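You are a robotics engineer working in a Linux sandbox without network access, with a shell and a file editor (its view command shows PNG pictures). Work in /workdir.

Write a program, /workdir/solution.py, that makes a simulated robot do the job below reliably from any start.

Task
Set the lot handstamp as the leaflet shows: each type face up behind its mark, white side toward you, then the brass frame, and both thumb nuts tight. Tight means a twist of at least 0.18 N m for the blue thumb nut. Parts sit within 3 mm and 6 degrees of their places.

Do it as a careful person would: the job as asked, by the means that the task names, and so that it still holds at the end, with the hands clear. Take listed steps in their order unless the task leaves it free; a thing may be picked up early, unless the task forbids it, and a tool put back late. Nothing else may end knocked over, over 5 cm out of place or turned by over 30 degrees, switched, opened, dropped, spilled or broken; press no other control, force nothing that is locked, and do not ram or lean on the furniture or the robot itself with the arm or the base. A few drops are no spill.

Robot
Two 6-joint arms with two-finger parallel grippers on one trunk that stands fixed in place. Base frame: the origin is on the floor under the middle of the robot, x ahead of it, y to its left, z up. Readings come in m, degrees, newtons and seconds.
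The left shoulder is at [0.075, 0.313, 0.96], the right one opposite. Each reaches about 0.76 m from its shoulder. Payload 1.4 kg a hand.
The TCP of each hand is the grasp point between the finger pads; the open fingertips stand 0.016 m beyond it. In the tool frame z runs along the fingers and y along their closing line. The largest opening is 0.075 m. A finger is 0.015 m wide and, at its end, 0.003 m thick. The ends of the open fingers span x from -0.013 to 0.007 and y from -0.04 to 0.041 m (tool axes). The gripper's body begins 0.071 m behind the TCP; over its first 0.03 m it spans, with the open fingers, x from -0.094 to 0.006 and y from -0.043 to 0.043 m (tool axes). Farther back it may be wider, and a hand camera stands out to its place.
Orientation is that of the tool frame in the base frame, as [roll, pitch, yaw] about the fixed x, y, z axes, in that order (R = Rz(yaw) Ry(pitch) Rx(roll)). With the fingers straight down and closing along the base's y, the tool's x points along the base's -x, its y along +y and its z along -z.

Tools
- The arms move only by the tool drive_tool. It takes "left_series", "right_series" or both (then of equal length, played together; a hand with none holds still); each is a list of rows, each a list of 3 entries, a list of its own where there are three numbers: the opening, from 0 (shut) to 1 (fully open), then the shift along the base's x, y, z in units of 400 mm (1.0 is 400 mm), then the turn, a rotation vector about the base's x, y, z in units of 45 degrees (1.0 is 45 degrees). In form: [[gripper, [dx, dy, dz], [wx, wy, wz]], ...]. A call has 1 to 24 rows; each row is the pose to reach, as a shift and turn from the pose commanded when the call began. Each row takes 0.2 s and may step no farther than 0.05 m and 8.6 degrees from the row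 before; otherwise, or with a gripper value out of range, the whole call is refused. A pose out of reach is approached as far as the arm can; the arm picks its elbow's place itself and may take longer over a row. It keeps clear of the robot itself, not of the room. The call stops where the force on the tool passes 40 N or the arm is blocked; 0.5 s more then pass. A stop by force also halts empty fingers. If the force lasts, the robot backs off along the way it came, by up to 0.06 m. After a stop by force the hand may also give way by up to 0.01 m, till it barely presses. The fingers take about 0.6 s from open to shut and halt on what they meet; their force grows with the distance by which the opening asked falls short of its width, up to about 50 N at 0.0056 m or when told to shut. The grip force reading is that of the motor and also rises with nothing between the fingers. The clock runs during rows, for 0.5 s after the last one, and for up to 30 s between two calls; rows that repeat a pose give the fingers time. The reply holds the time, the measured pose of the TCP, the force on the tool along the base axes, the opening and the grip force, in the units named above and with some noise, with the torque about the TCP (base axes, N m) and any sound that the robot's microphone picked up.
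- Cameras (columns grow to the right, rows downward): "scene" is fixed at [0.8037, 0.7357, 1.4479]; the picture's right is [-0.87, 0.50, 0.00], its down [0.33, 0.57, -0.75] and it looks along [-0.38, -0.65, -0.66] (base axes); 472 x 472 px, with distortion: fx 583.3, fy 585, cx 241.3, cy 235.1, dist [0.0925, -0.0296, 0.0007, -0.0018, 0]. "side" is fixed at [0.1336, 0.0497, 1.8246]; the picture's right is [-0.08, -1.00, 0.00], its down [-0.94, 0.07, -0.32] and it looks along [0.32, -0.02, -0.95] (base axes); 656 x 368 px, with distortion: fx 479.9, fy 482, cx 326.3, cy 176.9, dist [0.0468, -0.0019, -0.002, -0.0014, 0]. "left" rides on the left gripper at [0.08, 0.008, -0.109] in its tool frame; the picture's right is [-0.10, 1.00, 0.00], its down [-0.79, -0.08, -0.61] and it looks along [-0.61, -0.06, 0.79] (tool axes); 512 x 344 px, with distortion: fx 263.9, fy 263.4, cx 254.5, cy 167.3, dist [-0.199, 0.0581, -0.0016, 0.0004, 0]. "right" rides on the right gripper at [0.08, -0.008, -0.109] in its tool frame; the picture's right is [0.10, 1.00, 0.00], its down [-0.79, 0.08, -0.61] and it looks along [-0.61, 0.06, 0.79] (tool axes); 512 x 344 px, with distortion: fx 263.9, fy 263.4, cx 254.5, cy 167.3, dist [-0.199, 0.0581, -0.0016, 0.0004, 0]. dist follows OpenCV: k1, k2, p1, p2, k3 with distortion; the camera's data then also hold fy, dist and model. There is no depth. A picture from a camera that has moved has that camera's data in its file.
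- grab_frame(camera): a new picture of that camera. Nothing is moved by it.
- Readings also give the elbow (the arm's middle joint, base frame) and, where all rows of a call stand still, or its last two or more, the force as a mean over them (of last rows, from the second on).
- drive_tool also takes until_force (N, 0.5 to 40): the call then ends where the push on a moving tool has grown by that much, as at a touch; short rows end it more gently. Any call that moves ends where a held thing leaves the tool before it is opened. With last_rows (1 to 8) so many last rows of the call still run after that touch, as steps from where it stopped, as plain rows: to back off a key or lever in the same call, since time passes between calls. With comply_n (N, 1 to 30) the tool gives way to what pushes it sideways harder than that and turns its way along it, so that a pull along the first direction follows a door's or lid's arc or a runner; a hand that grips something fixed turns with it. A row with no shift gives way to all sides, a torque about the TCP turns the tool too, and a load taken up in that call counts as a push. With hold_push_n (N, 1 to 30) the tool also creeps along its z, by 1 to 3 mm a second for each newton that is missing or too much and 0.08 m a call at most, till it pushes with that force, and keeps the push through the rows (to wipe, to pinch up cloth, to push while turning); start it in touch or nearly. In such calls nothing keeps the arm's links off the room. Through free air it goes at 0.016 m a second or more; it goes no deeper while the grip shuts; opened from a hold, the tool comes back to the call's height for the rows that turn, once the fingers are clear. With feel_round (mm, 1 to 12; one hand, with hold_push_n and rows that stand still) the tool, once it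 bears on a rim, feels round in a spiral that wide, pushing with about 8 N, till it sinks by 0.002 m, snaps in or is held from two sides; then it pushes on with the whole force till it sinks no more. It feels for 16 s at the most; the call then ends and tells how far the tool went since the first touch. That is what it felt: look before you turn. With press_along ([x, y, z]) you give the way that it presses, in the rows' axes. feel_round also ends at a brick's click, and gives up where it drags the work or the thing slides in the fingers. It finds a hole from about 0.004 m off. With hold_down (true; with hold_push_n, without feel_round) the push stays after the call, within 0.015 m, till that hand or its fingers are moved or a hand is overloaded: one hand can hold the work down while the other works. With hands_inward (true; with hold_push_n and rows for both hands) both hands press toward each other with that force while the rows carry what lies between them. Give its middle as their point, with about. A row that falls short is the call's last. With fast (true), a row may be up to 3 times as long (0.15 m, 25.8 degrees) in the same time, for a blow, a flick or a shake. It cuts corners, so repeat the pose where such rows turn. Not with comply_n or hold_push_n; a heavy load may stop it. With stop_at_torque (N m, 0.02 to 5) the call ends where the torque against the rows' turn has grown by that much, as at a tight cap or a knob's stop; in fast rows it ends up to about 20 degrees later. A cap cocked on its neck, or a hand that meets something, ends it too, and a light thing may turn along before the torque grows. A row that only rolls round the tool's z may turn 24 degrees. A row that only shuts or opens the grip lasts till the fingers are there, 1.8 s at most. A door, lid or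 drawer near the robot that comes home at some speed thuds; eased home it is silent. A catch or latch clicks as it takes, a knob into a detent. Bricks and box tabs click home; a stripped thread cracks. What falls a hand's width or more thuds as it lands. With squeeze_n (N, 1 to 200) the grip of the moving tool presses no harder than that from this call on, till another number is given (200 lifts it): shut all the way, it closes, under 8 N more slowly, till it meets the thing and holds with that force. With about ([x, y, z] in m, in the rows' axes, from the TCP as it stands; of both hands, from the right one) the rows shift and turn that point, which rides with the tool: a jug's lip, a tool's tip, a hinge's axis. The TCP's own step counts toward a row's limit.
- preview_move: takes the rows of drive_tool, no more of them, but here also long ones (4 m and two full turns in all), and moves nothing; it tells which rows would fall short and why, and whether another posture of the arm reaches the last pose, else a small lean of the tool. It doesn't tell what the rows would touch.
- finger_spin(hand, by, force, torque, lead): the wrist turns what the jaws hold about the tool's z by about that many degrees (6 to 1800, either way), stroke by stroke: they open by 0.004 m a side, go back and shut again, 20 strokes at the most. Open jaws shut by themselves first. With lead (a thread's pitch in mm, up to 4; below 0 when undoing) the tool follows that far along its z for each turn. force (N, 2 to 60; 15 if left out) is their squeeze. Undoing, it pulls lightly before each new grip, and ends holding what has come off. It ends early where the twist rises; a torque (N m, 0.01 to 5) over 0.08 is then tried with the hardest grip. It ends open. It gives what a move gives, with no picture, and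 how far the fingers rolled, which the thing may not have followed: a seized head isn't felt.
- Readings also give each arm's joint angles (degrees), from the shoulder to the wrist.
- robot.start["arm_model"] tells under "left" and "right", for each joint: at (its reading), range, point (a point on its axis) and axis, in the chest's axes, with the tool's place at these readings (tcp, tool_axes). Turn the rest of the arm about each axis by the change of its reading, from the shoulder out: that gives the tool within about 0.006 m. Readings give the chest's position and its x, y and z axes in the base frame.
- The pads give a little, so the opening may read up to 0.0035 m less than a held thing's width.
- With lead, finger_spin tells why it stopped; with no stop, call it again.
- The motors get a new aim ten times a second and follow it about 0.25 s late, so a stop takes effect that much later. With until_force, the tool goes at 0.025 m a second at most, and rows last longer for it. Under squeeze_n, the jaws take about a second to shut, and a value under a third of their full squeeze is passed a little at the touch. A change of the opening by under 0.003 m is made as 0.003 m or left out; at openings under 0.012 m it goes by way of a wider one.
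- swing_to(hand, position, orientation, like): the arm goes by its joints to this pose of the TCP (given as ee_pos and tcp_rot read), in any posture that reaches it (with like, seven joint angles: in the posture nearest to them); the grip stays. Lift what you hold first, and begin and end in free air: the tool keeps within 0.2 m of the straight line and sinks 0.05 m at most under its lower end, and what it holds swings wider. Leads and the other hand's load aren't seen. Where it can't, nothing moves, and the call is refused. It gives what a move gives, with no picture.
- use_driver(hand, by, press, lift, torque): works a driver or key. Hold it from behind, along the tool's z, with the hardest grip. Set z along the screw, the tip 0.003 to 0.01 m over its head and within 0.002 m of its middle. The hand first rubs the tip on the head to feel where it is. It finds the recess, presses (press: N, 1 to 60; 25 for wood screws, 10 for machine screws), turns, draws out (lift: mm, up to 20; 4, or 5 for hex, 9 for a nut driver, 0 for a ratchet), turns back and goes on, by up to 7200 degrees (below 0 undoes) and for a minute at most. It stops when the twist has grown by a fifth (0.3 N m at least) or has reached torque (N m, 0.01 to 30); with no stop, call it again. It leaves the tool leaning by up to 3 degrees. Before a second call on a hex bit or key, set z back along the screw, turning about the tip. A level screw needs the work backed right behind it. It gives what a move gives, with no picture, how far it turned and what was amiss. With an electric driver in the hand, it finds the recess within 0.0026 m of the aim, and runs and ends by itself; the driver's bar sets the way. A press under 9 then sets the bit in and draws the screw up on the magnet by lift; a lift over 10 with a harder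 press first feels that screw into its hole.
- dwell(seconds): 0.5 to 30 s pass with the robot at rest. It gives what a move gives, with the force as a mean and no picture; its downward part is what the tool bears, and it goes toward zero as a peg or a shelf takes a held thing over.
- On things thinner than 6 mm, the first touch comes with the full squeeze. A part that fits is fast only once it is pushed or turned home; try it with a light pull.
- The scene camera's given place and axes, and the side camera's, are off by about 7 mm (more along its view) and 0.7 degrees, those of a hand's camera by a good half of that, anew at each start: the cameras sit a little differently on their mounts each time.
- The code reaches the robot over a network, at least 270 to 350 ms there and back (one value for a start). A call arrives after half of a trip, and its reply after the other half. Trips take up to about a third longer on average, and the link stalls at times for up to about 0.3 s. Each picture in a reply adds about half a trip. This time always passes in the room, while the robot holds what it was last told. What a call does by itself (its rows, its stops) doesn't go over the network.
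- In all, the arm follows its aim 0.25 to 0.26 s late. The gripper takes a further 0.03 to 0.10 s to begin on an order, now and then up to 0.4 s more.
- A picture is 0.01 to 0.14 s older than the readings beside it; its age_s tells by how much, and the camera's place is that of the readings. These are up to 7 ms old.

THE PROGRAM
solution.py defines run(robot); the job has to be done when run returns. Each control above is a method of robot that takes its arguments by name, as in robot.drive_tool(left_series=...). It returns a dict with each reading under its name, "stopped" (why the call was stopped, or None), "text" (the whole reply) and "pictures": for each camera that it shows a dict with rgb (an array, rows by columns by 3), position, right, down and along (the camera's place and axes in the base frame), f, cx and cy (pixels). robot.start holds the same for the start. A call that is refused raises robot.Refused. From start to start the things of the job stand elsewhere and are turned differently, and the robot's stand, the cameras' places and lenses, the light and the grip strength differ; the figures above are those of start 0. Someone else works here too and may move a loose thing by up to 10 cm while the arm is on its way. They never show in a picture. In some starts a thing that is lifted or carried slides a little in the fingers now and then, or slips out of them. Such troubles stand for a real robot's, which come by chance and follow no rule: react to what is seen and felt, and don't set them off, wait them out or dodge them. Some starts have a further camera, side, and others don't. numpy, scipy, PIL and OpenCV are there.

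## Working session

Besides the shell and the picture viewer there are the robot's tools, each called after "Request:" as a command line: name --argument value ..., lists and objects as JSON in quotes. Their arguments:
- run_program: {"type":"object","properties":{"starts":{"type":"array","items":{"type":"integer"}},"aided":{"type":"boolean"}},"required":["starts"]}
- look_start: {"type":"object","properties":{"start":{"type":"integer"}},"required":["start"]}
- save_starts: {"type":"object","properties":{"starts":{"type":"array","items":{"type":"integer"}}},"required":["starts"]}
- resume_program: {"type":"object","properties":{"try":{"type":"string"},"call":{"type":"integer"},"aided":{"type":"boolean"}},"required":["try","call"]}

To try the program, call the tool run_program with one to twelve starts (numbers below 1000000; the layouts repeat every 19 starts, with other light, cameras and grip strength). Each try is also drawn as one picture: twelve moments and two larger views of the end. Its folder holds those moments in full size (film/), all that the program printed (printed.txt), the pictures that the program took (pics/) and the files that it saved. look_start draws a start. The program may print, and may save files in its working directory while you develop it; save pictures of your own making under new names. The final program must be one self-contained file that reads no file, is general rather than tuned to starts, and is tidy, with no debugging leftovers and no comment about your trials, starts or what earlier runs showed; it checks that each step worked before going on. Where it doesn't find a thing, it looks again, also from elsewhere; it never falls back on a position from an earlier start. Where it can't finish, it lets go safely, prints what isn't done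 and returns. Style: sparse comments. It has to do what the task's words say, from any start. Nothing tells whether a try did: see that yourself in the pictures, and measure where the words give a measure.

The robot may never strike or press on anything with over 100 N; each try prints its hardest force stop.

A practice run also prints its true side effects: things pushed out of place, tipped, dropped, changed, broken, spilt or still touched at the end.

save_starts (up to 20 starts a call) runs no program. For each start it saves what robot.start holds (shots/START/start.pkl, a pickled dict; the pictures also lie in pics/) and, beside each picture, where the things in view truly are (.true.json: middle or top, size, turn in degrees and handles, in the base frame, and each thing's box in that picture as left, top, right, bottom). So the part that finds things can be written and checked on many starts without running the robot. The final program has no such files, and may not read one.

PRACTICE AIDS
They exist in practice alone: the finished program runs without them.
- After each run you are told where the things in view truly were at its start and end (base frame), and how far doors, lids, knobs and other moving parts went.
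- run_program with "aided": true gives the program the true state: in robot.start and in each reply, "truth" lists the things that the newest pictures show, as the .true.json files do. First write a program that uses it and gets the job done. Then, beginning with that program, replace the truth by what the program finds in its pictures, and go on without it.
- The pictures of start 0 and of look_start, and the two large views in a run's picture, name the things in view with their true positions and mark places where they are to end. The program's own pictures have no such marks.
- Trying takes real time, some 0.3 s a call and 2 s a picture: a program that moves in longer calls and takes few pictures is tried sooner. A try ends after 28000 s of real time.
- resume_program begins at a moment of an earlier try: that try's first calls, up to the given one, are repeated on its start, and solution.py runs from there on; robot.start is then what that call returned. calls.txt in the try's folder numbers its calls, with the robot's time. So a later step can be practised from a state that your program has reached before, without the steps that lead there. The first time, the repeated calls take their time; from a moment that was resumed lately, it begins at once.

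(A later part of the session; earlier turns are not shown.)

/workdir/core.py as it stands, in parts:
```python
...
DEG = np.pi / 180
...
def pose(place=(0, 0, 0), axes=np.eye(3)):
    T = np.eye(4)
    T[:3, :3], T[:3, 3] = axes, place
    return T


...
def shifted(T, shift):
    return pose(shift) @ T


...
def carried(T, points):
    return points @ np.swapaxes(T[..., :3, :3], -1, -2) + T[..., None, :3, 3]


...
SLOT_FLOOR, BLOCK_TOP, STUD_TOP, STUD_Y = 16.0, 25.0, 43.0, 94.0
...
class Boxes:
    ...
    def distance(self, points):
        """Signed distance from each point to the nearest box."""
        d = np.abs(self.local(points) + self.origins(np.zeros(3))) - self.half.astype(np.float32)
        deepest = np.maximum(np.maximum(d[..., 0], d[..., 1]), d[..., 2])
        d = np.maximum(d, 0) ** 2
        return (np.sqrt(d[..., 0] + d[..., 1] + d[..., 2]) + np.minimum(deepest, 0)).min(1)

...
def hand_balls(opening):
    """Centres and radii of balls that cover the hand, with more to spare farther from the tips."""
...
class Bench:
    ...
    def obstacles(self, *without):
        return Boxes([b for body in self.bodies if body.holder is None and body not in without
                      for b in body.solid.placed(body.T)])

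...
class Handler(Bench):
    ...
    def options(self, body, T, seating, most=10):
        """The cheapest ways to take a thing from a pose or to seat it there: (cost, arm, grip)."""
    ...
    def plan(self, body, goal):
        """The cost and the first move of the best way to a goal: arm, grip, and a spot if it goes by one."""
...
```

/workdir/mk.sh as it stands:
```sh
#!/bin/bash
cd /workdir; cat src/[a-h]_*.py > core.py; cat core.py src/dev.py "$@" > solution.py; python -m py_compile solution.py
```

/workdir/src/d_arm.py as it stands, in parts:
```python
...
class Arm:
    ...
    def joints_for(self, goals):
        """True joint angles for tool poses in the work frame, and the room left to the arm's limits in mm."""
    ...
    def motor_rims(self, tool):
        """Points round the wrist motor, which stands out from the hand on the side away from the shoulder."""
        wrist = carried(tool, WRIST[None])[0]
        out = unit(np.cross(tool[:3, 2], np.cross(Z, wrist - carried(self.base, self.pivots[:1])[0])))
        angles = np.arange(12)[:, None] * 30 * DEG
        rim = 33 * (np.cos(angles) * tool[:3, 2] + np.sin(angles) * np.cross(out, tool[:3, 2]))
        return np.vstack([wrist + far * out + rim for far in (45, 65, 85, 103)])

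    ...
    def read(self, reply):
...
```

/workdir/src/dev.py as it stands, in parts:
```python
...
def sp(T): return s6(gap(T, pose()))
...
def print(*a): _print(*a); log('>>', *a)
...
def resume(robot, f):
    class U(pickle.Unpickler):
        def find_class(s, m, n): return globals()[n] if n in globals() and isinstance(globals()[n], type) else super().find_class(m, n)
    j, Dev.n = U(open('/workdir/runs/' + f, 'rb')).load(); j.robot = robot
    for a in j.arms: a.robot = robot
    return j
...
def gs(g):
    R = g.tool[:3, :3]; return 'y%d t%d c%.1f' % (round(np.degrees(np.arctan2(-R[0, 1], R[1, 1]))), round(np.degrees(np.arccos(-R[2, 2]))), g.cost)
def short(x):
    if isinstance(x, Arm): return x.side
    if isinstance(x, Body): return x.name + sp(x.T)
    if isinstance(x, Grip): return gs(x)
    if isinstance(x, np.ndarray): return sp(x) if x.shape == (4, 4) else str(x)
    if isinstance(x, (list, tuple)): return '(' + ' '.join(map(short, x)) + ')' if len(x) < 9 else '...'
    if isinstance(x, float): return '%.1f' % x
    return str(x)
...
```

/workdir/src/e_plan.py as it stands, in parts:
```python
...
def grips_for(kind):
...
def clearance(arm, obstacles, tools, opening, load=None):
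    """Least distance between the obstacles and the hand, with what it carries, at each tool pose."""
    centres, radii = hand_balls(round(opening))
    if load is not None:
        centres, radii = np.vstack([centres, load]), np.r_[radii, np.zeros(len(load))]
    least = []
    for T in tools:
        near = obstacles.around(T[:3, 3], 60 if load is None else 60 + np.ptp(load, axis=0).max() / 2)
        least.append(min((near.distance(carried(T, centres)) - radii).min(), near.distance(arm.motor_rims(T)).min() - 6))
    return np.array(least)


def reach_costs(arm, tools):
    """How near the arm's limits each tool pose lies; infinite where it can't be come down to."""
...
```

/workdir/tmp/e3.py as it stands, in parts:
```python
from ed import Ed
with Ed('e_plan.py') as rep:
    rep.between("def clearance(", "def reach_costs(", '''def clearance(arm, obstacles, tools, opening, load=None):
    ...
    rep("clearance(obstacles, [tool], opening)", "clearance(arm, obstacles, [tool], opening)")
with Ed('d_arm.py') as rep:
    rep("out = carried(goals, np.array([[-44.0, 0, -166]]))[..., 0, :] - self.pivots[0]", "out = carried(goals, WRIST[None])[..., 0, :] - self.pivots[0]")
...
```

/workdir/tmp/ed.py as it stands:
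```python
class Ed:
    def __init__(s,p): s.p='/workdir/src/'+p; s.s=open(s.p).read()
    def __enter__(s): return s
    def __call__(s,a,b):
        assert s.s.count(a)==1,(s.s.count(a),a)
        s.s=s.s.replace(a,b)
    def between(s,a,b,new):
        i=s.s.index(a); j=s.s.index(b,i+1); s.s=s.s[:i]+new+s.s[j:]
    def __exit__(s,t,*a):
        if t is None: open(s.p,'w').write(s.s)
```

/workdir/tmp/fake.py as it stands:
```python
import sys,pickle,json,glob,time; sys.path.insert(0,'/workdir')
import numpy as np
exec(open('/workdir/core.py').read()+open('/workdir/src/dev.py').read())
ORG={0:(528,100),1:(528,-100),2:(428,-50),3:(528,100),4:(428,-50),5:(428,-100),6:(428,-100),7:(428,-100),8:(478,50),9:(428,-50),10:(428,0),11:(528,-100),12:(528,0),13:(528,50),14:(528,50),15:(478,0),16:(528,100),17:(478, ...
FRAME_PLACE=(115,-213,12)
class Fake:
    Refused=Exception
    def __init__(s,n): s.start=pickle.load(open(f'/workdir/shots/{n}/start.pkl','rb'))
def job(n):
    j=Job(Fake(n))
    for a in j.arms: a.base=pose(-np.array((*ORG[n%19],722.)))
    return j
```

```bash
cd /workdir && cat src/c_vision.py src/c_vision2.py
```

```text
# ------------------------------------------------------------------ vision

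CONTRAST = np.array([[1 / 3, 1 / 3, 1 / 3], [2.5, 0, -2.5], [-2, 4, -2]])


class View:
    """A picture of a hand camera, with that camera's pose T."""

    def __init__(self, picture, T):
        self.T = T
        self.rgb = np.asarray(picture['rgb'])
        self.smooth = cv2.GaussianBlur(self.rgb.astype(np.float32), (0, 0), 0.5)
        self.focal = np.array([picture['f'], picture.get('fy', picture['f'])], float)
        self.centre = np.array([picture['cx'], picture['cy']], float)
        self.dist = np.array(picture.get('dist', np.zeros(5)), float)
        self.hidden = np.zeros(self.rgb.shape[:2], np.uint8)

    @property
    def place(self):
        return self.T[:3, 3]

    def project(self, points):
        p = (points - self.place) @ self.T[:3, :3]
        xy = p[..., :2] / np.maximum(p[..., 2:], 1)
        xy = xy / np.maximum(norm(xy, axis=-1, keepdims=True) / 3, 1)
        x, y = xy[..., 0], xy[..., 1]
        k1, k2, p1, p2, k3 = self.dist
        r = x * x + y * y
        g = 1 + r * (k1 + r * (k2 + r * k3))
        return np.stack([x * g + 2 * p1 * x * y + p2 * (r + 2 * x * x),
                         y * g + 2 * p2 * x * y + p1 * (r + 2 * y * y)], -1) * self.focal + self.centre

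    def rays(self, pixels):
        flat = ((np.asarray(pixels, float) - self.centre) / self.focal).reshape(-1, 1, 2)
        xy = cv2.undistortPointsIter(flat, np.eye(3), self.dist, None, None, (3, 30, 1e-9))[:, 0]
        return unit(np.c_[xy, np.ones(len(xy))]) @ self.T[:3, :3].T

    def on_level(self, pixels, z):
        rays = self.rays(pixels)
        return self.place + rays * ((z - self.place[2]) / np.minimum(rays[:, 2], -1e-3))[:, None]

    def shows(self, points, margin=4):
        uv = np.round(self.project(points)).astype(int)
        size = np.array(self.hidden.shape[::-1])
        inside = ((uv >= margin) & (uv < size - margin)).all(-1)
        uv = np.clip(uv, 0, size - 1)
        ahead = (points - self.place) @ self.T[:3, 2] > 30
        return inside & ahead & (self.hidden[uv[..., 1], uv[..., 0]] == 0)

    def hide_hand(self, tool, opening):
        fingers = finger_points(opening, np.linspace(16.5, -71, 22), 6)
        palm = np.array(list(itertools.product(np.linspace(-94, 6, 9), np.linspace(-60, 60, 9), (-64, -100))))
        near = [fingers[(fingers[:, 1] * s > 0) & (np.abs(fingers[:, 2] - z) < 6.5)]
                for s in (-1, 1) for z in np.arange(12, -70, -7)]
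        for points in near + [palm]:
            hull = cv2.convexHull(np.round(self.project(carried(tool, points))).astype(np.int32))
            cv2.fillConvexPoly(self.hidden, hull, 1)
        self.hidden = cv2.dilate(self.hidden, np.ones((5, 5), np.uint8))

    def sample(self, uv, image=None):
        uv = uv.astype(np.float32)
        return cv2.remap(self.smooth if image is None else image, uv[..., 0], uv[..., 1], cv2.INTER_CUBIC,
                         borderMode=cv2.BORDER_REPLICATE)

    def across(self, points, tangents):
        """Pixels of edge points, the edges' normals there, and pixels moved per mm."""
        uv = self.project(points)
        motion = np.stack([self.project(points + 0.01 * axis) - uv for axis in np.eye(3)], 1) / 0.01
        along = unit(np.einsum('nk,nkj->nj', tangents, motion))
        normal = np.c_[-along[:, 1], along[:, 0]]
        return uv, normal, np.einsum('nkj,nj->nk', motion, normal)

    def seek(self, uv, normal, expected, shiny, reach):
        """Offsets along the normals to edges of the expected contrast, and their weights."""
        steps = np.arange(-reach - 2, reach + 2.01, 0.5)
        line = uv[:, None] + steps[None, :, None] * normal[:, None]
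        side = np.c_[normal[:, 1], -normal[:, 0]][:, None]
        profile = sum(self.sample(line + k * side) for k in (-1, 0, 1)) / 3
        logs = np.log(np.maximum(profile, 0) + 8)
        found = (logs[:, 6:] - logs[:, :-6]) @ CONTRAST.T
        alike = (unit(found) * unit(expected)[:, None]).sum(2) > 0.4
        same_hue = (unit(found[..., 1:]) * unit(expected[:, 1:])[:, None]).sum(2) > 0.6
        good = (norm(found, axis=2) > 0.12) & (alike | (shiny != 0)[:, None] & same_hue | (shiny[:, None] * found[..., 0] > 0.7))
        slope = norm(profile[:, 4:-2] - profile[:, 2:-4], axis=2)
        before, here, after = slope[:, :-2], slope[:, 1:-1], slope[:, 2:]
        peak = (here >= before) & (here > after) & (here > 4) & good[:, 1:-1]
        offset = steps[4:-4] + 0.25 * (after - before) / np.maximum(2 * here - before - after, 1e-6)
        merit = np.minimum(here / (slope.max(1, keepdims=True) + 1e-6), 0.6)
        merit = np.where(peak, merit * np.exp(-0.85 * np.minimum((offset / reach) ** 2, 9)), 0)
        each, best = np.arange(len(uv)), merit.argmax(1)
        weight = (merit[each, best] > 0) * np.minimum(here[each, best] / 25, 1)
        offset = np.where(weight > 0, offset[each, best], reach)
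        middle = len(steps) // 2
        self.lit = profile[:, middle - 4:middle + 5].max((1, 2)) > 32
        return offset, weight


class Edges:
    """Points on those edges of some bodies that should show in a view."""

    def __init__(self, view, bodies, spacing=3.0, only=None):
        self.bodies = bodies
        wanted = np.array([only is None or body in only for body in bodies])
        scene = Boxes([b for body in bodies for b in body.looks.placed(body.T)])
        owner = np.repeat(np.arange(len(bodies)), [12 * len(body.looks) for body in bodies])
        ends = carried(scene.T, scene.half[:, None] * CORNERS)[:, BOX_EDGES].reshape(-1, 2, 3)
        start, span = ends[:, 0], ends[:, 1] - ends[:, 0]
        length = norm(span, axis=1)
        nearest = np.clip(((view.place - start) * span).sum(1) / length ** 2, 0, 1)
        distance = norm(start + span * nearest[:, None] - view.place, axis=1)
        count = np.minimum(length / distance * view.focal[0] / (spacing * (1 + (length > 30))), 70).astype(int)
        count *= wanted[owner] & ~np.isin(scene.material, [TABLE_TOP, UNSURE]).repeat(12)
        edge = np.repeat(np.arange(len(count)), count)
        part = (np.arange(len(edge)) - np.repeat(np.cumsum(count) - count, count) + 0.5) / count[edge]
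        points, tangents, owner = start[edge] + span[edge] * part[:, None], unit(span[edge]), owner[edge]
        for i in np.flatnonzero(wanted):
            printed = bodies[i].print_edges
            points = np.vstack([points, carried(bodies[i].T, printed[:, 0])])
            tangents = np.vstack([tangents, printed[:, 1] @ bodies[i].T[:3, :3].T])
            owner = np.r_[owner, np.full(len(printed), i)]
        some = np.flatnonzero(view.shows(points))
        sight = points[some] - view.place
        some = some[scene.cast(view.place, unit(sight))[0] > norm(sight, axis=1) - 0.4]
        rays = unit(points[some] - view.place)
        aside = unit(np.cross(rays, tangents[some]))
        colours, kinds = [], []
        for pixels in (-1.3, -0.15, 0.15, 1.3):
            reach, first, normal = scene.cast(view.place, rays + aside * pixels / view.focal[0])
            colours.append(LOG_COLOURS[scene.material[first], (normal[:, 2] < 0.7).astype(int)])
            kinds.append(np.where(np.isfinite(reach), scene.material[first], UNSURE))
        colours, kinds = np.array(colours), np.array(kinds)
        expected = (colours[3] - colours[0]) @ CONTRAST.T
        expected[some >= len(edge)] = X
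        keep = ((kinds[0] == kinds[1]) & (kinds[2] == kinds[3]) & (kinds != UNSURE).all(0)
                & (norm(colours[0] - colours[1], axis=1) < 0.6) & (norm(colours[2] - colours[3], axis=1) < 0.6)
                & (norm(expected, axis=1) > 0.45))
        some = some[keep]
        self.owner, self.expected = owner[some], expected[keep]
        self.shiny = (np.dot((-1, 0, 0, 1), kinds == METAL) * (kinds != BLACK).all(0))[keep]
        back = inv(np.array([body.T for body in bodies]))[self.owner]
        self.points = carried(back, points[some, None])[:, 0]
        self.tangents = (back[:, :3, :3] @ tangents[some, :, None])[..., 0]

    def __len__(self):
        return len(self.owner)

    def measure(self, view, poses, reach):
        """Offsets, weights, points, and each offset's change per mm that its point moves."""
        T = poses[self.owner]
        points = carried(T, self.points[:, None])[:, 0]
        uv, normal, rate = view.across(points, (T[:, :3, :3] @ self.tangents[..., None])[..., 0])
        return *view.seek(uv, normal, self.expected, self.shiny, reach), points, rate


EDGE_WEIGHT = 2.5


def share_of(fits, lit, rate):
    """How many edge points could be judged, and the share that fit in the worse direction."""
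    judged = fits | lit
    tells = unit(rate[:, :2]) ** 2
    return judged.sum(), ((fits @ tells + 2 * fits.sum() / max(judged.sum(), 1)) / (judged @ tells + 2)).min()


def align(view, edges, expected, doubt, reaches):
    """Moves the camera alone onto the edges; gives the share of them that fit."""
    poses = np.array([body.T for body in edges.bodies])
    for reach in reaches:
        offset, weight, points, rate = edges.measure(view, poses, reach)
        weight = EDGE_WEIGHT * weight / (1 + (offset / (0.3 * reach)) ** 2) * min(1, (3 / reach) ** 2)
        J = -np.c_[rate, np.cross(points - view.place, rate)]
        view.T = nudged(view.T, solve(J.T @ (J * weight[:, None]) + inv(doubt),
                                      J.T @ (weight * offset) + solve(doubt, gap(expected, view.T))))
    return share_of(np.abs(offset) < 1, view.lit, rate)[1]


def adjust(view, edges, expected, doubt, reaches):
    """Fits camera and bodies together.

    Gives the camera's doubt and, for each body in view, its pose, its doubt, how
    many of its edge points were tried and the share that fit.
    """
    seen = np.unique(edges.owner)
    poses = np.array([body.T for body in edges.bodies])
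    column = 6 + 6 * np.searchsorted(seen, edges.owner)[:, None] + np.arange(6)
    held = np.array([body.holder is not None for body in edges.bodies])
    before, first = poses.copy(), view.T.copy()
    for reach in reaches:
        offset, weight, points, rate = edges.measure(view, poses, reach)
        weight = EDGE_WEIGHT * weight / (1 + (offset / (0.3 * reach)) ** 2) * min(1, (3 / reach) ** 2)
        J = np.zeros((len(edges), 6 + 6 * len(seen)))
        J[:, :6] = -np.c_[rate, np.cross(points - view.place, rate)] * ~held[edges.owner, None]
        own = np.c_[rate, np.cross(points - poses[edges.owner, :3, 3], rate)]
        np.put_along_axis(J, column, own, 1)
        H, g = J.T @ (J * weight[:, None]), J.T @ (weight * offset)
        ride = view.T @ inv(first)
        priors = [(doubt, gap(expected, view.T))]
        priors += [(edges.bodies[i].doubt, gap(ride @ before[i] if held[i] else before[i], poses[i])) for i in seen]
        for k, (prior, pull) in enumerate(priors):
            part = slice(6 * k, 6 * k + 6)
            H[part, part] += inv(prior)
            g[part] += solve(prior, pull)
        step = solve(H, g).reshape(-1, 6)
        ride = nudged(view.T, step[0]) @ inv(view.T)
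        view.T = ride @ view.T
        for i, own_step in zip(seen, step[1:]):
            poses[i] = nudged(poses[i], own_step)
            if held[i]:
                poses[i] = ride @ poses[i]
    C = inv(H)
    fits = np.abs(offset) < 1
    found = {edges.bodies[i]: (poses[i], C[6 * k:6 * k + 6, 6 * k:6 * k + 6],
                               *share_of(*(a[edges.owner == i] for a in (fits, view.lit, rate))))
             for k, i in enumerate(seen, 1)}
    return C[:6, :6], found


def learn_marks(view, block):
    """Edge points of the marks printed along the slot, each with its tangent."""
    x, y = np.meshgrid(np.arange(-20.5, -14, 1.5), np.arange(-55, 55, 0.1), indexing='ij')
    points = np.stack([x, y, np.full_like(x, BLOCK_TOP)], -1)
    placed = carried(block.T, points)
    shade = np.log(np.maximum(view.sample(view.project(placed)).mean(-1), 1))
    slope = np.roll(shade, -4, 1) - np.roll(shade, 4, 1)
    steep = cv2.GaussianBlur(np.abs(slope), (9, 1), 0)
    peak = (steep >= cv2.dilate(steep, np.ones((1, 11)))) & (steep > 0.2) & view.shows(placed) & (np.abs(y) < 54)
    return np.stack([points[peak], -np.sign(slope[peak])[:, None] * X], 1)


def fit_mount(shots, mount, mirror, rng):
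    """Finds the camera's true place on the hand from the outlines of the fingers."""
    doubt = spread((3.5, 2.5, 4.5), 0.25)

    def outline(opening):
        points, tangents = [], []
        for corners, s in zip(FINGER_OUTLINES, (-mirror, mirror)):
            corners = corners * (1, s, 1) + (0, s * opening / 2, 0)
            for a, b, n in zip(corners, corners[1:], (24, 14, 2, 5, 24)):
                points.append(a + (b - a) * (np.arange(n)[:, None] + 1.5) / (n + 2))
                tangents.append(np.tile(unit(b - a) * s, (n, 1)))
        return np.vstack(points), np.vstack(tangents)

    def refine(T, reaches):
        for reach in reaches:
            H, g, score = inv(doubt), solve(doubt, gap(mount, T)), 0
            for view, opening in shots:
                view.T = T
                points, tangents = outline(opening)
                uv, normal, rate = view.across(points, tangents)
                brighter = np.tile(CONTRAST @ (1, 0.95, 0.8), (len(uv), 1))
                offset, weight = view.seek(uv, normal, brighter, np.zeros(len(uv)), reach)
                weight = weight / (1 + (offset / (0.3 * reach)) ** 2) * (uv[:, 1] < 250)
                J = -np.c_[rate, np.cross(points - view.place, rate)]
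                H, g = H + 4 * J.T @ (J * weight[:, None]), g + 4 * J.T @ (weight * offset)
                score += weight.mean() / len(shots)
            T = nudged(T, solve(H, g))
        return score, T

    tries = [refine(shifted(mount, rng.normal(0, (3, 2, 4))), (8, 5, 3, 2)) for _ in range(25)]
    return refine(max(tries, key=lambda t: t[0])[1], (2, 2))


# ----------------------------------------------------------------- finding

def camera_pose(picture):
    axes = np.transpose([picture[k] for k in ('right', 'down', 'along')])
    return pose(np.array(picture['position']) * 1000, Rotation.from_matrix(axes).as_matrix())


def red_spots(view, distance, most):
    """Pixels of the small red patches that may be type faces about that far away."""
    r, g, b = np.moveaxis(np.log(view.smooth + 10), -1, 0)
    scale = view.focal[0] / distance
    red = cv2.GaussianBlur(r - g - 0.35 * np.maximum(g - b, 0), (0, 0), max(3 * scale, 1))
    size = int(12 * scale) * 2 + 1
    rise = cv2.morphologyEx(red, cv2.MORPH_TOPHAT, np.ones((2 * size + 1,) * 2))
    peak = (rise >= cv2.dilate(rise, np.ones((size, size)))) & (rise > 0.1) & (view.hidden == 0)
    rows, columns = np.nonzero(peak & (red > np.median(red) + 0.08))
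    return np.c_[columns, rows][np.argsort(-rise[rows, columns])[:most]].astype(float)


def find_board(view, level=750):
    """How many rack places a picture shows filled, and the work frame that this gives."""
    pixels = red_spots(view, (view.place[2] - level) / max(-view.T[2, 2], 0.4), 50)
    if len(pixels) < 4:
        return 0, None
    spots = (view.on_level(pixels, level) - view.place)[:, :2] @ (1, 1j)
    places = RACK_PLACES @ (1, 1j)
    a, b = np.nonzero(np.triu(np.abs(places - places[:, None]) > 80))
    scale = (spots - spots[:, None])[..., None] / (places[b] - places[a])
    i, k, pair = np.nonzero((np.abs(np.abs(scale) - 1) < 0.15) & (np.abs(np.angle(scale)) < 30 * DEG))
    if not len(i):
        return 0, None
    guesses = spots[i, None] + scale[i, k, pair][:, None] * (places - places[a[pair], None])
    misses = np.abs(guesses[..., None] - spots)
    best = np.maximum(1 - (misses.min(2) / 14) ** 2, 0).sum(1).argmax()
    filled = misses[best].min(1) < 10
    scale, middle = np.polyfit(places[filled], spots[misses[best].argmin(1)[filled]], 1)
    origin = view.place + np.array([middle.real, middle.imag, level - view.place[2]]) / abs(scale) - FACE * Z
    both_sides = np.ptp(RACK_PLACES[filled, 1]) > 300
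    return filled.sum() * (1 if both_sides else 0.6), yawed(origin, np.angle(scale) / DEG)


def camera_guesses(view, doubt, marks, most=8):
    """Camera poses that put some expected type faces onto red patches."""
    expected, spots, guesses = view.T, red_spots(view, 250, 20), []
    marks = marks[view.shows(marks, -60)]
    if not len(spots) or not len(marks):
        return []
    uv = view.project(marks)
    rates = []
    for step in np.diag([0.1] * 3 + [1e-3] * 3):
        view.T = nudged(expected, step)
        rates.append((view.project(marks) - uv) / step.sum())
    view.T, J = expected, np.stack(rates, -1)
    for first in itertools.product(range(len(marks)), range(len(spots))):
        step, C, merit, pair, free = np.zeros(6), doubt, 0, first, np.ones((len(marks), len(spots)), bool)
        while True:
            miss = spots - (uv + J @ step)[:, None]
            S = inv(J @ C @ np.swapaxes(J, 1, 2) + 9 * np.eye(2))
            surprise = np.where(free, np.einsum('mni,mij,mnj->mn', miss, S, miss), np.inf)
            m, n = pair or np.unravel_index(surprise.argmin(), surprise.shape)
            if surprise[m, n] > 14:
                break
            gain = C @ J[m].T @ S[m]
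            step, C, merit = step + gain @ miss[m, n], C - gain @ J[m] @ C, merit + 14 - surprise[m, n]
            pair, free[m], free[:, n] = None, False, False
        if merit:
            guesses.append((-round(merit, 1), len(guesses), nudged(expected, step)))
    return [T for _, _, T in sorted({g[0]: g for g in guesses}.values())[:most]]


def board_tint(view, bodies):
    """The logarithms of the lit board's colour in a camera."""
    scene = Boxes([b for body in bodies for b in body.looks.placed(body.T)])
    rows, columns = (8 * index for index in np.nonzero(view.hidden[::8, ::8] == 0))
    reach, first, normal = scene.cast(view.place, view.rays(np.c_[columns, rows]))
    on_board = np.isfinite(reach) & (scene.material[first] == MATERIALS.index('board')) & (normal[:, 2] > 0.7)
    logs = np.log(view.smooth[rows[on_board], columns[on_board]] + 10)
    return np.median(logs[logs.mean(1) >= np.median(logs.mean(1))], 0)


def paints(view, tint):
    """How much each pixel looks like each material of the parts, from -1 to 1."""
    r, g, b = np.moveaxis(np.log(view.smooth + 10) - tint, -1, 0)
    level = (r + g + b) / 3
    around = cv2.morphologyEx(level, cv2.MORPH_CLOSE, np.ones((61, 61)))
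    red = (r - g - 0.35 * np.maximum(g - b, 0) - 0.25) / 0.15
    blue, brass = (b - g - 0.42) / 0.15, (g - b - 0.5) / 0.1
    black = np.minimum.reduce([(-0.9 - level) / 0.3, (around - level - 0.5) / 0.2, -blue, -brass, np.ones_like(r)])
    white = np.minimum((level + 1.1) / 0.3, (b - g - 0.03) / 0.06)
    maps = {'type': black, 'label': white, 'red': red, 'unsure': np.maximum(red, black / 2), 'nut': blue,
            'hole': blue, 'brass': brass}
    return np.clip([maps.get(material, 0 * r) for material in MATERIALS], -1, 1)


def likeness(view, paint, body, poses):
    """For each pose, the pixels that speak for a body there less those against, and all that it covers."""
    points, normals, materials = body.skin
    placed = carried(poses, points)
    sight = view.place - placed
    facing = (normals @ np.swapaxes(poses[:, :3, :3], 1, 2) * sight).sum(-1)
    pixels = np.maximum(facing, 0) / norm(sight, axis=-1) ** 3 * view.focal[0] ** 2 * view.shows(placed, 1)
    uv = np.clip(np.round(view.project(placed)).astype(int), 0, np.array(paint.shape[:0:-1]) - 1)
    return (pixels * paint[materials, uv[..., 1], uv[..., 0]]).sum(1), pixels.sum(1)


def fit_shape(view, paint, body, seeds, attitude, sizes, rng):
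    """Seeks the pose `seed @ attitude` that is most like the picture, by steps in the seed's own axes."""
    poses = np.array(seeds)
    for shrink in (1, 1, 0.6, 0.35, 0.2, 0.1, 0):
        support, covered = likeness(view, paint, body, poses @ attitude)
        k = support.argmax()
        steps = np.vstack([np.zeros(6), rng.normal(0, shrink, (60, 6)) * sizes])
        poses = poses[k] @ np.array([nudged(np.eye(4), step) for step in steps])
    return support[k], support[k] / (covered[k] + 1), poses[0] @ attitude


def patches(mask, least):
    """The middle pixels of a mask's patches, the largest first."""
    joined = cv2.morphologyEx(mask.astype(np.uint8), cv2.MORPH_CLOSE, np.ones((3, 3)))
    stats = cv2.connectedComponentsWithStats(joined)[2][1:]
    return [s[:2] + (s[2:4] - 1) / 2 for s in sorted(stats, key=lambda s: -s[4]) if s[4] >= least]


@functools.cache
def face_patterns(blur):
    patterns = []
    for strokes in GLYPHS.values():
        canvas = np.zeros((241, 241), np.uint8)
        cv2.polylines(canvas, [np.round(np.array(s) * 10 + 120).astype(np.int32) for s in strokes], False, 255, 20)
        patterns.append(cv2.GaussianBlur(canvas.astype(np.float32), (0, 0), blur * 10)[44:197:4, 56:185:4].copy())
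    return patterns


class Face:
    """What the top of an upright type near a place reads as, its white side included."""

    YAWS = np.arange(0, 360, 4)
    NAMES = np.array(['type ' + glyph for glyph in GLYPHS])
    GRID = 0.4 * np.moveaxis(np.mgrid[-29:30, -26:27, :1][..., 0], 0, -1)

    def __init__(self, view, place):
        red = view.smooth[..., 0] - view.smooth[..., 1]
        patterns = face_patterns(round(0.3 + 0.7 * norm(place - view.place) / view.focal[0], 1))
        self.turns = np.array([yawed(place, yaw) for yaw in self.YAWS])
        self.maps = np.array([[cv2.matchTemplate(patch, pattern, cv2.TM_CCOEFF_NORMED) for pattern in patterns]
                              for patch in (view.sample(view.project(carried(T, self.GRID)), red) for T in self.turns)])
        self.fits = self.maps.max((2, 3))
        self.fits += 0.05 * self.white_sides(view, self.best()[2][:3, 3])[:, None]
        self.name, self.fit, self.T = self.best()

    def best(self, allowed=True):
        """The name, fit and pose of the type that fits best."""
        k, g = np.unravel_index(np.where(allowed, self.fits, -1).argmax(), self.fits.shape)
        shift = 0.4 * (np.array(np.unravel_index(self.maps[k, g].argmax(), self.maps.shape[2:])) - 10)
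        return str(self.NAMES[g]), self.maps[k, g].max(), self.turns[k] @ pose((*shift, -FACE))

    def like(self, name, T, degrees):
        return (self.NAMES == name) & (np.abs((self.YAWS - yaw_of(T) + 180) % 360 - 180) < degrees)[:, None]

    def lead(self, name, T):
        """By how much a type of a name, turned as in a pose, fits better than any other."""
        return self.fits[self.like(name, T, 9)].max(initial=0) - self.fits[~self.like(name, T, 40)].max()

    def white_sides(self, view, foot):
        """For each yaw, from -1 to 1, how well the flank toward the camera agrees with it."""
        turns = np.array([yawed(foot, yaw) for yaw in self.YAWS])
        flank = carried(turns, np.array(list(itertools.product([-8], range(-4, 5, 2), range(10, 31, 2))), float))
        shade = np.log(view.sample(view.project(flank)).mean(-1).clip(0) + 10).reshape(len(turns), 5, -1)
        contrast = np.percentile(shade[..., 5:], 70, (1, 2)) - np.percentile(shade[..., :3], 30, (1, 2))
        facing = -turns[:, :3, 0] @ unit(view.place - foot - 25 * Z)
        white = np.clip((contrast - 0.6) / 0.3, -1, 1) * np.clip(5 * facing - 1, 0, 1) * view.shows(flank).all(1)
        return white - np.roll(white, len(white) // 2)
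```

```bash
cd /workdir && cat runs/038_start112/printed.txt | head -60; ls runs/037_start103/*.ck runs/037_start106/*.ck runs/037_start111/*.ck runs/037_start108/*.ck
```

```text
-90 0 0 pen -18.6 [-0.8 -0.4 -1.0 | -0.1 0.1 0.0] [ 0.2  0.1 -0.1 -0.1  0.1 -0. ] [-1.4, 0.0, 0.3]
-90 0 3 pen -16.4 [-2.1 -0.8 -2.0 | -0.2 0.3 -0.3] [-0.   0.  -0.5  0.3  0.2  0.1] [-0.3, 0.5, 0.2]
-90 0 6 pen -12.0 [-0.2 -1.3 -1.0 | -0.1 0.2 -0.2] [-0.1 -0.1  0.  -0.1  0.1  0. ] [-1.5, 0.1, -0.2]
-90 0 9 pen -9.1 [-0.2 -1.2 -1.7 | -0.1 0.2 -0.3] [-0.  -0.2 -0.   0.1  0.1  0.2] [-0.5, 0.2, -0.4]
-90 0 12 pen -6.4 [-0.9 0.1 -2.0 | 0.1 0.2 -0.0] [-0.2 -0.2 -0.2  0.2  0.   0. ] [0.0, 0.3, 0.5]
-90 0 15 pen -3.3 [-0.5 -0.5 -1.5 | -0.0 0.2 0.1] [-0.1 -0.2 -0.   0.1  0.  -0.1] [-0.1, 0.3, -0.1]
-90 0 18 pen -1.1 [-2.2 -1.1 -2.9 | -0.1 0.4 -0.1] [-0.1 -0.1 -0.4  0.1  0.1 -0. ] [1.4, 0.8, -0.4]
-90 0 21 pen 1.3 [-0.8 -1.5 -0.8 | -0.1 0.0 -0.3] [ 0.   0.1 -0.3  0.2  0.1  0.1] [-0.1, 0.6, 0.6]
-90 0 24 pen 4.2 [-1.6 -0.7 -1.7 | -0.1 0.2 -0.1] [-0.   0.1 -0.5  0.4  0.1  0.1] [0.7, -0.1, 0.0]
-90 0 27 pen 6.8 [-1.4 -0.7 -1.8 | -0.2 0.0 -0.1] [-0.1  0.2 -0.8  0.6  0.2  0.1] [0.8, -0.4, -0.8]
-90 0 30 pen 10.3 [-1.7 0.5 -2.0 | -0.1 0.3 -0.1] [-0.   0.  -0.5  0.3  0.1  0.2] [-1.4, 0.1, -0.4]
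-90 0 33 pen 14.4 [-0.7 -0.3 -3.0 | -0.1 0.2 0.2] [-0.  -0.2 -0.1  0.2  0.1 -0.2] [-0.2, -0.1, 0.0]
-90 0 36 pen 15.8 [-2.0 -0.1 -1.0 | -0.1 0.4 -0.0] [ 0.1  0.  -0.3 -0.1  0.1  0.1] [1.1, -1.1, 0.3]
-90 0 39 pen 18.2 [-0.5 -1.1 1.5 | -0.2 -0.1 -0.2] [-0.1  0.3 -0.2 -0.   0.2  0. ] [-0.3, 0.2, -1.0]
-90 0 42 pen 22.3 [0.2 -0.8 -0.6 | 0.0 -0.1 -0.1] [-0.1  0.  -0.2  0.2 -0.  -0.1] [-0.9, 0.7, 0.4]
-90 0 45 pen 23.9 [-1.8 -1.4 -1.2 | -0.1 0.1 -0.3] [-0.1  0.2 -0.6  0.4  0.2  0.1] [0.3, 0.1, -0.3]
0 0 -50 pen -26.3 [-1.0 -1.7 -1.5 | 0.1 -0.1 -0.3] [-0.1 -0.1 -0.1  0.2 -0.1 -0. ] [-0.2, 0.3, 0.3]
0 0 -47 pen -23.3 [-0.8 0.2 -1.3 | 0.0 -0.1 -0.2] [-0.1  0.  -0.3  0.4 -0.   0. ] [-0.2, 0.2, 0.1]
0 0 -44 pen -19.1 [0.4 -0.7 -1.0 | 0.1 -0.1 0.2] [-0.2 -0.2  0.1  0.  -0.  -0.2] [-0.3, -0.5, 0.1]
0 0 -41 pen -17.9 [-3.4 0.1 -2.5 | 0.2 0.4 -0.2] [-0.1 -0.  -0.6  0.1 -0.1  0. ] [-1.0, 0.7, 0.1]
0 0 -38 pen -15.3 [-2.2 0.1 -0.1 | 0.2 0.1 -0.2] [-0.2  0.2 -0.4  0.1 -0.  -0. ] [0.2, -0.3, -0.2]
0 0 -35 pen -11.3 [-0.8 -0.8 -1.9 | 0.0 -0.1 -0.2] [-0.2 -0.  -0.4  0.5 -0.1  0. ] [-0.7, 0.2, -0.1]
0 0 -32 pen -8.5 [-2.3 -0.6 -0.5 | 0.2 0.4 -0.2] [-0.2 -0.1 -0.1 -0.3  0.   0. ] [-0.5, -0.8, -0.3]
0 0 -29 pen -5.9 [-1.4 -1.1 -0.9 | -0.0 0.1 -0.1] [-0.2  0.  -0.3  0.2 -0.  -0.1] [0.5, -0.8, 0.4]
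0 0 -26 pen -2.0 [1.1 0.0 0.6 | -0.1 -0.3 0.1] [-0.   0.2 -0.1  0.3  0.  -0.1] [0.2, 0.4, -0.2]
0 0 -23 pen 1.3 [-0.3 -0.4 -1.3 | 0.1 0.1 -0.0] [-0.2 -0.2  0.   0.  -0.1 -0.1] [0.1, -0.2, 0.5]
0 0 -20 pen 3.0 [-1.8 -0.3 -2.1 | 0.2 0.1 -0.0] [-0.1  0.  -0.6  0.4 -0.1 -0.1] [0.3, -0.8, -0.4]
0 0 -17 pen 6.4 [-0.8 0.1 -2.3 | -0.0 -0.1 -0.1] [-0.   0.  -0.6  0.6  0.   0.1] [-1.4, -0.2, -0.3]
0 0 -14 pen 9.1 [-2.1 1.2 -1.4 | 0.1 0.3 -0.1] [ 0.   0.1 -0.5  0.1  0.   0.1] [-0.4, 0.0, 0.4]
0 0 -11 pen 11.9 [-0.3 0.7 -0.3 | -0.0 -0.2 0.1] [-0.   0.3 -0.6  0.4  0.  -0. ] [-0.8, 0.1, -0.1]
0 0 -8 pen 15.5 [-0.2 -0.1 -0.4 | 0.1 -0.0 -0.0] [ 0.  -0.  -0.   0.1 -0.1 -0. ] [-1.1, 0.0, 0.9]
0 0 -5 pen 18.7 [-0.8 0.1 -1.5 | 0.1 0.2 -0.1] [-0.  -0.1 -0.1 -0.  -0.   0.1] [-0.6, -0.3, 0.0]
0 0 -2 pen 19.5 [-3.2 -0.1 0.1 | 0.1 0.4 -0.2] [-0.1  0.3 -0.7 -0.   0.   0.1] [-2.9, 0.1, -0.1]
-90 30 0 pen -19.4 [0.0 1.6 0.0 | 0.2 -0.1 -0.1] [-0.  -0.  -0.2 -0.  -0.1  0.2] [-0.2, 0.1, 0.3]
-90 30 3 pen -16.2 [-0.0 0.3 -0.7 | -0.0 -0.0 -0.1] [-0.   0.  -0.1  0.1  0.1  0.1] [0.3, 1.0, 0.1]
-90 30 6 pen -14.0 [-1.7 0.2 -1.3 | -0.1 0.2 -0.1] [ 0.1  0.  -0.4  0.1  0.1  0.2] [-0.5, 0.5, 0.7]
-90 30 9 pen -11.8 [-1.7 -0.2 -1.0 | -0.0 -0.0 -0.1] [-0.1  0.2 -0.7  0.5 -0.  -0. ] [-0.3, 0.6, -0.2]
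-90 30 12 pen -8.2 [-2.4 -0.6 -2.3 | -0.0 0.3 -0.3] [-0.1  0.  -0.5  0.1  0.1  0.2] [0.0, -0.4, -0.2]
-90 30 15 pen -4.4 [-0.9 -1.4 -1.2 | 0.0 0.2 -0.1] [-0.2 -0.2  0.1  0.   0.1 -0.2] [0.1, 0.4, -0.1]
-90 30 18 pen -4.0 [-3.0 -0.9 0.1 | 0.0 0.2 -0.1] [-0.2  0.3 -0.7  0.4  0.  -0.2] [-1.5, 0.2, 0.3]
-90 30 21 pen 0.7 [-1.1 -1.1 -0.3 | -0.2 0.1 -0.2] [-0.1  0.1 -0.2 -0.1  0.1  0.1] [-1.4, 0.6, 1.0]
-90 30 24 pen 3.0 [-2.4 0.5 -1.6 | -0.1 0.2 -0.2] [ 0.   0.2 -0.7  0.3  0.1  0.2] [-0.6, -0.4, 0.1]
-90 30 27 pen 6.4 [-1.7 -0.2 -1.5 | 0.0 0.1 -0.2] [-0.1  0.1 -0.4  0.2  0.  -0. ] [0.0, -0.3, -0.1]
-90 30 30 pen 8.9 [-1.3 -0.5 -0.0 | -0.0 -0.0 -0.1] [-0.1  0.2 -0.5  0.2  0.   0.1] [-1.5, -0.4, -0.8]
-90 30 33 pen 11.7 [-1.9 -0.4 -1.4 | 0.0 0.0 -0.1] [-0.1  0.1 -0.6  0.4  0.  -0. ] [-1.6, -0.3, -0.4]
-90 30 36 pen 15.2 [-0.3 0.0 -1.4 | 0.0 -0.3 -0.1] [-0.1  0.1 -0.6  0.7 -0.   0.1] [0.1, -0.8, -0.3]
-90 30 39 pen 17.4 [-1.0 -0.6 -1.0 | -0.0 -0.3 -0.1] [-0.1  0.4 -0.9  0.7 -0.   0. ] [-0.5, 0.0, -0.1]
-90 30 42 pen 19.8 [-1.0 -1.6 1.6 | -0.1 -0.2 -0.2] [-0.1  0.4 -0.5  0.3  0.1  0. ] [-3.2, 0.0, 1.6]
-90 30 45 pen 23.8 [-1.6 -1.7 -1.1 | -0.0 0.1 -0.2] [-0.2  0.1 -0.3  0.2  0.  -0.1] [0.5, -0.3, 0.4]
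runs/037_start103/c0.ck
runs/037_start103/c107.ck
runs/037_start103/c153.ck
runs/037_start103/c176.ck
runs/037_start103/c201.ck
runs/037_start103/c21.ck
runs/037_start103/c221.ck
runs/037_start103/c25.ck
runs/037_start103/c263.ck
runs/037_start103/c310.ck
runs/037_start103/c333.ck
runs/037_start103/c335.ck
runs/037_start103/c355.ck
runs/037_start106/c0.ck
runs/037_start106/c104.ck
runs/037_start106/c146.ck
runs/037_start106/c189.ck
runs/037_start106/c21.ck
runs/037_start106/c232.ck
runs/037_start106/c273.ck
runs/037_start106/c320.ck
runs/037_start106/c322.ck
runs/037_start106/c336.ck
runs/037_start106/c49.ck
runs/037_start106/c77.ck
runs/037_start108/c0.ck
runs/037_start108/c102.ck
runs/037_start108/c194.ck
runs/037_start108/c21.ck
runs/037_start108/c219.ck
runs/037_start108/c243.ck
runs/037_start108/c266.ck
runs/037_start108/c320.ck
runs/037_start108/c39.ck
runs/037_start108/c61.ck
runs/037_start111/c0.ck
runs/037_start111/c134.ck
runs/037_start111/c162.ck
runs/037_start111/c188.ck
runs/037_start111/c211.ck
runs/037_start111/c22.ck
runs/037_start111/c233.ck
runs/037_start111/c259.ck
runs/037_start111/c261.ck
runs/037_start111/c322.ck
runs/037_start111/c334.ck
runs/037_start111/c45.ck
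runs/037_start111/c530.ck
runs/037_start111/c554.ck
runs/037_start111/c90.ck
```

```bash
cd /workdir && PYTHONPATH=tmp python - <<'E'
from ed import Ed
with Ed('d_arm.py') as rep: rep("for far in (45, 65, 85, 103)","for far in (45, 65, 85)")
with Ed('e_plan.py') as rep: rep("near.distance(arm.motor_rims(T)).min() - 6))","near.distance(arm.motor_rims(T)).min()))")
E
./mk.sh
cat > tmp/p1.py <<'E'
exec(open('/workdir/tmp/fake.py').read())
for ck,n in (('037_start103/c335.ck',103),('037_start106/c322.ck',106)):
    j=resume(Fake(n),ck)
    print(ck,[short(b) for b in j.bodies if b.kind in('frame','nut')], short(j.block), len(j.line))
    for a in j.arms: print(a.side, sp(a.base), a.errors/DEG)
    f=[b for b in j.bodies if b.kind=='frame'][0]
    goal=j.block.T@pose(Z*BLOCK_TOP)
    print('takes',[short(o) for o in j.options(f,f.T,False)])
    print('seats',[short(o) for o in j.options(f,goal,True)])
    print(short(j.plan(f,goal)))
    G=grips_for('frame'); ob=j.obstacles(f)
    for a in j.arms:
        for g in G:
            if g.seats:
                T=goal@g.tool
                print(a.side,gs(g),'reach %.1f'%reach_costs(a,T[None])[0], a.joints_for(np.array([T,shifted(T,45*Z)]))[1], 'clear',clearance(a,ob,[T],39))
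E
python tmp/p1.py; tail -30 runs/037_start103/trace.txt
```

```text
037_start103/c335.ck ['thumb nut[25.3 -195.3 -0.9 | 0.6 -2.2 -78.9]', 'thumb nut[36.4 -260.8 -1.3 | -3.6 -0.9 33.7]', 'brass frame[115.4 -213.4 10.9 | -0.7 0.2 -179.9]'] block[-0.1 0.2 0.1 | -0.1 0.1 -0.0] 8
left [-451.4 -45.7 -731.1 | 0.1 -0.7 -0.1] [[ 0.1 -1.2  0.2  3.7 -0.8 -0.1]
 [ 0.   2.   1.8  3.1  0.   0. ]
 [ 0.1 -0.   0.2 -0.1 -0.   0. ]]
right [-468.7 -48.5 -725.5 | -0.1 -0.3 -0.3] [[ 0.3 -0.4  0.   0.7  0.4 -3.3]
 [ 0.   0.8  1.7 -0.3  0.   0. ]
 [ 0.   0.   0.   0.   0.   0. ]]
takes []
seats ['(0.5 left y-90 t10 c0.2)', '(0.8 left y-90 t0 c0.0)', '(1.6 left y-90 t20 c0.8)', '(3.3 left y-90 t30 c1.9)', '(3.3 right y90 t30 c1.9)', '(4.1 left y90 t20 c0.8)', '(4.7 left y90 t30 c1.9)', '(5.5 left y90 t10 c0.2)', '(5.6 right y90 t20 c0.8)']
(inf None None None)
left y90 t30 c1.9 reach 0.9 [25.3 25.4] clear [1.]
left y90 t20 c0.8 reach 2.3 [19.4 19.5] clear [1.5]
left y90 t10 c0.2 reach 4.9 [11.5 11.7] clear [2.1]
left y90 t0 c0.0 reach inf [1.9 2. ] clear [2.7]
left y90 t10 c0.2 reach inf [-11.2 -11.1] clear [2.2]
left y90 t20 c0.8 reach inf [-27.3 -27.1] clear [1.6]
left y90 t30 c1.9 reach inf [-44.1 -65.6] clear [1.2]
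left y-90 t30 c1.9 reach inf [-48.1 -68. ] clear [1.]
left y-90 t20 c0.8 reach inf [-27.4 -49.7] clear [1.5]
left y-90 t10 c0.2 reach inf [7.3 1.6] clear [2.1]
left y-90 t0 c0.0 reach 0.8 [33.3 26.2] clear [2.7]
left y-90 t10 c0.2 reach 0.0 [58.1 50.1] clear [2.2]
left y-90 t20 c0.8 reach 0.0 [81.2 73. ] clear [1.6]
left y-90 t30 c1.9 reach 0.0 [102.2  94.3] clear [1.2]
right y90 t30 c1.9 reach inf [-90.5 -92. ] clear [1.]
right y90 t20 c0.8 reach inf [-72.8 -70.5] clear [1.5]
right y90 t10 c0.2 reach inf [-60.8 -52.9] clear [2.1]
right y90 t0 c0.0 reach inf [-35.7 -41.2] clear [2.7]
right y90 t10 c0.2 reach inf [ -8.5 -18.1] clear [2.2]
right y90 t20 c0.8 reach 3.9 [20.9 14.1] clear [1.6]
right y90 t30 c1.9 reach 0.0 [47.9 41.5] clear [1.2]
right y-90 t30 c1.9 reach inf [-11.7 -11.6] clear [1.]
right y-90 t20 c0.8 reach inf [-14.2 -14.1] clear [1.5]
right y-90 t10 c0.2 reach inf [-20.1 -20. ] clear [2.1]
right y-90 t0 c0.0 reach inf [-28.8 -28.7] clear [2.7]
right y-90 t10 c0.2 reach inf [-44.  -56.9] clear [2.2]
right y-90 t20 c0.8 reach inf [-56.7 -65.1] clear [1.6]
right y-90 t30 c1.9 reach inf [-76.2 -84.9] clear [1.2]
037_start106/c322.ck ['thumb nut[36.0 -277.6 -0.3 | 0.8 -0.9 73.6]', 'thumb nut[25.1 -194.9 -0.4 | -0.0 -1.0 45.2]', 'brass frame[115.5 -213.1 11.1 | 0.6 0.2 -179.7]'] block[0.1 -0.1 -0.1 | 0.0 0.1 -0.0] 8
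left [-518.8 105.9 -721.6 | 0.3 -0.2 0.1] [[ 0.5 -0.4  0.2  1.   0.5 -0.6]
 [ 0.   1.9 -1.4  2.3  0.   0. ]
 [-0.   0.  -0.  -0.   0.  -0. ]]
right [-486.8 106.5 -731.7 | 0.1 -1.0 -0.8] [[ 1.4 -0.8  0.7  5.3  2.  -4.3]
 [ 0.   2.3 -1.9 -1.6  0.   0. ]
 [ 0.1 -0.1  0.1 -0.1  0.1  0. ]]
takes []
seats ['(0.5 right y90 t10 c0.2)', '(1.6 right y-90 t10 c0.2)', '(1.6 right y90 t20 c0.8)', '(1.9 right y-90 t20 c0.8)', '(3.1 right y90 t0 c0.0)', '(3.3 right y90 t30 c1.9)', '(3.7 right y-90 t30 c1.9)', '(3.7 right y-90 t0 c0.0)']
(inf None None None)
left y90 t30 c1.9 reach inf [-22.5 -22.4] clear [0.9]
left y90 t20 c0.8 reach inf [-23.2 -24.6] clear [1.5]
left y90 t10 c0.2 reach inf [-39.2 -42.4] clear [2.1]
left y90 t0 c0.0 reach inf [-64.1 -68.2] clear [2.7]
left y90 t10 c0.2 reach inf [-90.6 -81.2] clear [2.2]
left y90 t20 c0.8 reach inf [-100.7  -94.6] clear [1.6]
left y90 t30 c1.9 reach inf [-113.9 -110.3] clear [1.2]
left y-90 t30 c1.9 reach inf [-153.7 -148.4] clear [0.9]
left y-90 t20 c0.8 reach inf [-142.1 -134.2] clear [1.5]
left y-90 t10 c0.2 reach inf [-129.9 -123.6] clear [2.1]
left y-90 t0 c0.0 reach inf [-101.6 -106.2] clear [2.7]
left y-90 t10 c0.2 reach inf [-73.4 -78.5] clear [2.2]
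left y-90 t20 c0.8 reach inf [-46.  -51.1] clear [1.6]
left y-90 t30 c1.9 reach inf [-20.  -24.7] clear [1.2]
right y90 t30 c1.9 reach inf [-38. -56.] clear [0.9]
right y90 t20 c0.8 reach inf [-19.2 -39.8] clear [1.5]
right y90 t10 c0.2 reach inf [ 3.  -3.6] clear [2.1]
right y90 t0 c0.0 reach 3.0 [23.9 16.9] clear [2.7]
right y90 t10 c0.2 reach 0.0 [43.1 35.3] clear [2.2]
right y90 t20 c0.8 reach 0.0 [60.2 52.1] clear [1.6]
right y90 t30 c1.9 reach 0.0 [74.7 67.1] clear [1.2]
right y-90 t30 c1.9 reach 0.0 [41.7 41.7] clear [0.9]
right y-90 t20 c0.8 reach 0.0 [33.9 33.9] clear [1.5]
right y-90 t10 c0.2 reach 1.0 [25. 25.] clear [2.1]
right y-90 t0 c0.0 reach 3.7 [14.8 14.9] clear [2.7]
right y-90 t10 c0.2 reach inf [3.1 3.2] clear [2.2]
right y-90 t20 c0.8 reach inf [-10.5 -10.4] clear [1.6]
right y-90 t30 c1.9 reach inf [-39.1 -17.9] clear [1.2]
    k128 r t778 0.83 [-1.2 1.2 -0.2 | 0.2 0.1 0.3] block:96/30  
>> Trouble: no way to take the brass frame
  clear_hand
  view_from [-10   0  15] 90
    k129 l t788 0.82 [0.8 0.4 0.6 | 0.1 -0.2 0.1] block:85/375  
  view_from [-120    0   15] 90
    k130 l t792 0.74 [0.3 -0.9 -1.1 | 0.2 0.2 0.0] block:77/262  
>> Trouble: no way to take the brass frame
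  clear_hand
  view_from [-10   0  15] 90
    k131 l t796 0.79 [-1.2 -2.1 -0.4 | 0.0 -0.2 -0.1] block:87/333  
>> Trouble: no way to take the brass frame
  clear_hand
  view_from [-10   0  15] 90
    k132 l t801 0.74 [0.2 0.6 0.3 | -0.3 -0.2 -0.2] block:83/420  
  view_from [-120    0   15] 90
    k133 l t804 0.71 [1.6 1.4 -0.5 | 0.1 0.1 0.2] block:68/237  
>> Trouble: no way to take the brass frame
  clear_hand
  view_from [-10   0  15] 90
    k134 l t808 0.79 [-0.6 -1.2 0.2 | 0.1 -0.4 0.0] block:86/333  
>> Trouble: no way to take the brass frame
done set_frame clock 808 cpu 6
>> Stopped: no way to take the brass frame
checkpoint c355 call 355
  clear_hand
done clear_hand clock 808 cpu 0
checkpoint c355 call 355
done park clock 815 cpu 0
>> Not done: brass frame, 2 tight nuts
```

```bash
cd /workdir && cat > tmp/p2.py <<'E'
exec(open('/workdir/tmp/fake.py').read())
for ck,n in (('037_start103/c335.ck',103),('037_start106/c322.ck',106)):
    j=resume(Fake(n),ck)
    f=[b for b in j.bodies if b.kind=='frame'][0]
    G=grips_for('frame'); ob=j.obstacles(f)
    print(ck)
    for a in j.arms:
        for g in G:
            T=f.T@g.tool
            r=reach_costs(a,T[None])[0]
            if np.isfinite(r):
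                c,rad=hand_balls(50); d=ob.distance(carried(T,c))-rad
                print(a.side,gs(g),'reach %.1f'%r, a.joints_for(np.array([T,shifted(T,45*Z)]))[1], 'clear',clearance(a,ob,[T],40),clearance(a,ob,[T],50), c[d.argmin()], carried(T,c)[d.argmin()])
E
python tmp/p2.py; grep -n "frame" runs/037_start103/trace.txt | head -20
```

```text
037_start103/c335.ck
037_start106/c322.ck
13:   stock +type O[-44.7 -305.6 -0.1 | 0.2 0.1 -0.4]! +type F[-44.6 -173.0 -0.4 | -0.3 -0.3 0.2]! +type 1[-44.9 -217.3 -0.1 | -0.5 -0.1 0.6]! +type T[-44.8 -261.4 -0.1 | -0.2 0.1 0.1]! +thumb nut[24.9 -195.5 -0.1 | 0.2 -0.9 -78.5]! +thumb nut[36.3 -260.6 -0.2 | -0.4 -0.3 35.4]! +brass frame[114.8 -213.4 11.8 | 0.5 0.6 -179.2]!
278:>> Trouble: no way to take the brass frame
282:>> Trouble: no way to take the brass frame
286:>> Trouble: no way to take the brass frame
290:>> Trouble: no way to take the brass frame
296:>> Trouble: no way to take the brass frame
300:>> Trouble: no way to take the brass frame
306:>> Trouble: no way to take the brass frame
310:>> Trouble: no way to take the brass frame
311:done set_frame clock 808 cpu 6
312:>> Stopped: no way to take the brass frame
318:>> Not done: brass frame, 2 tight nuts
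```

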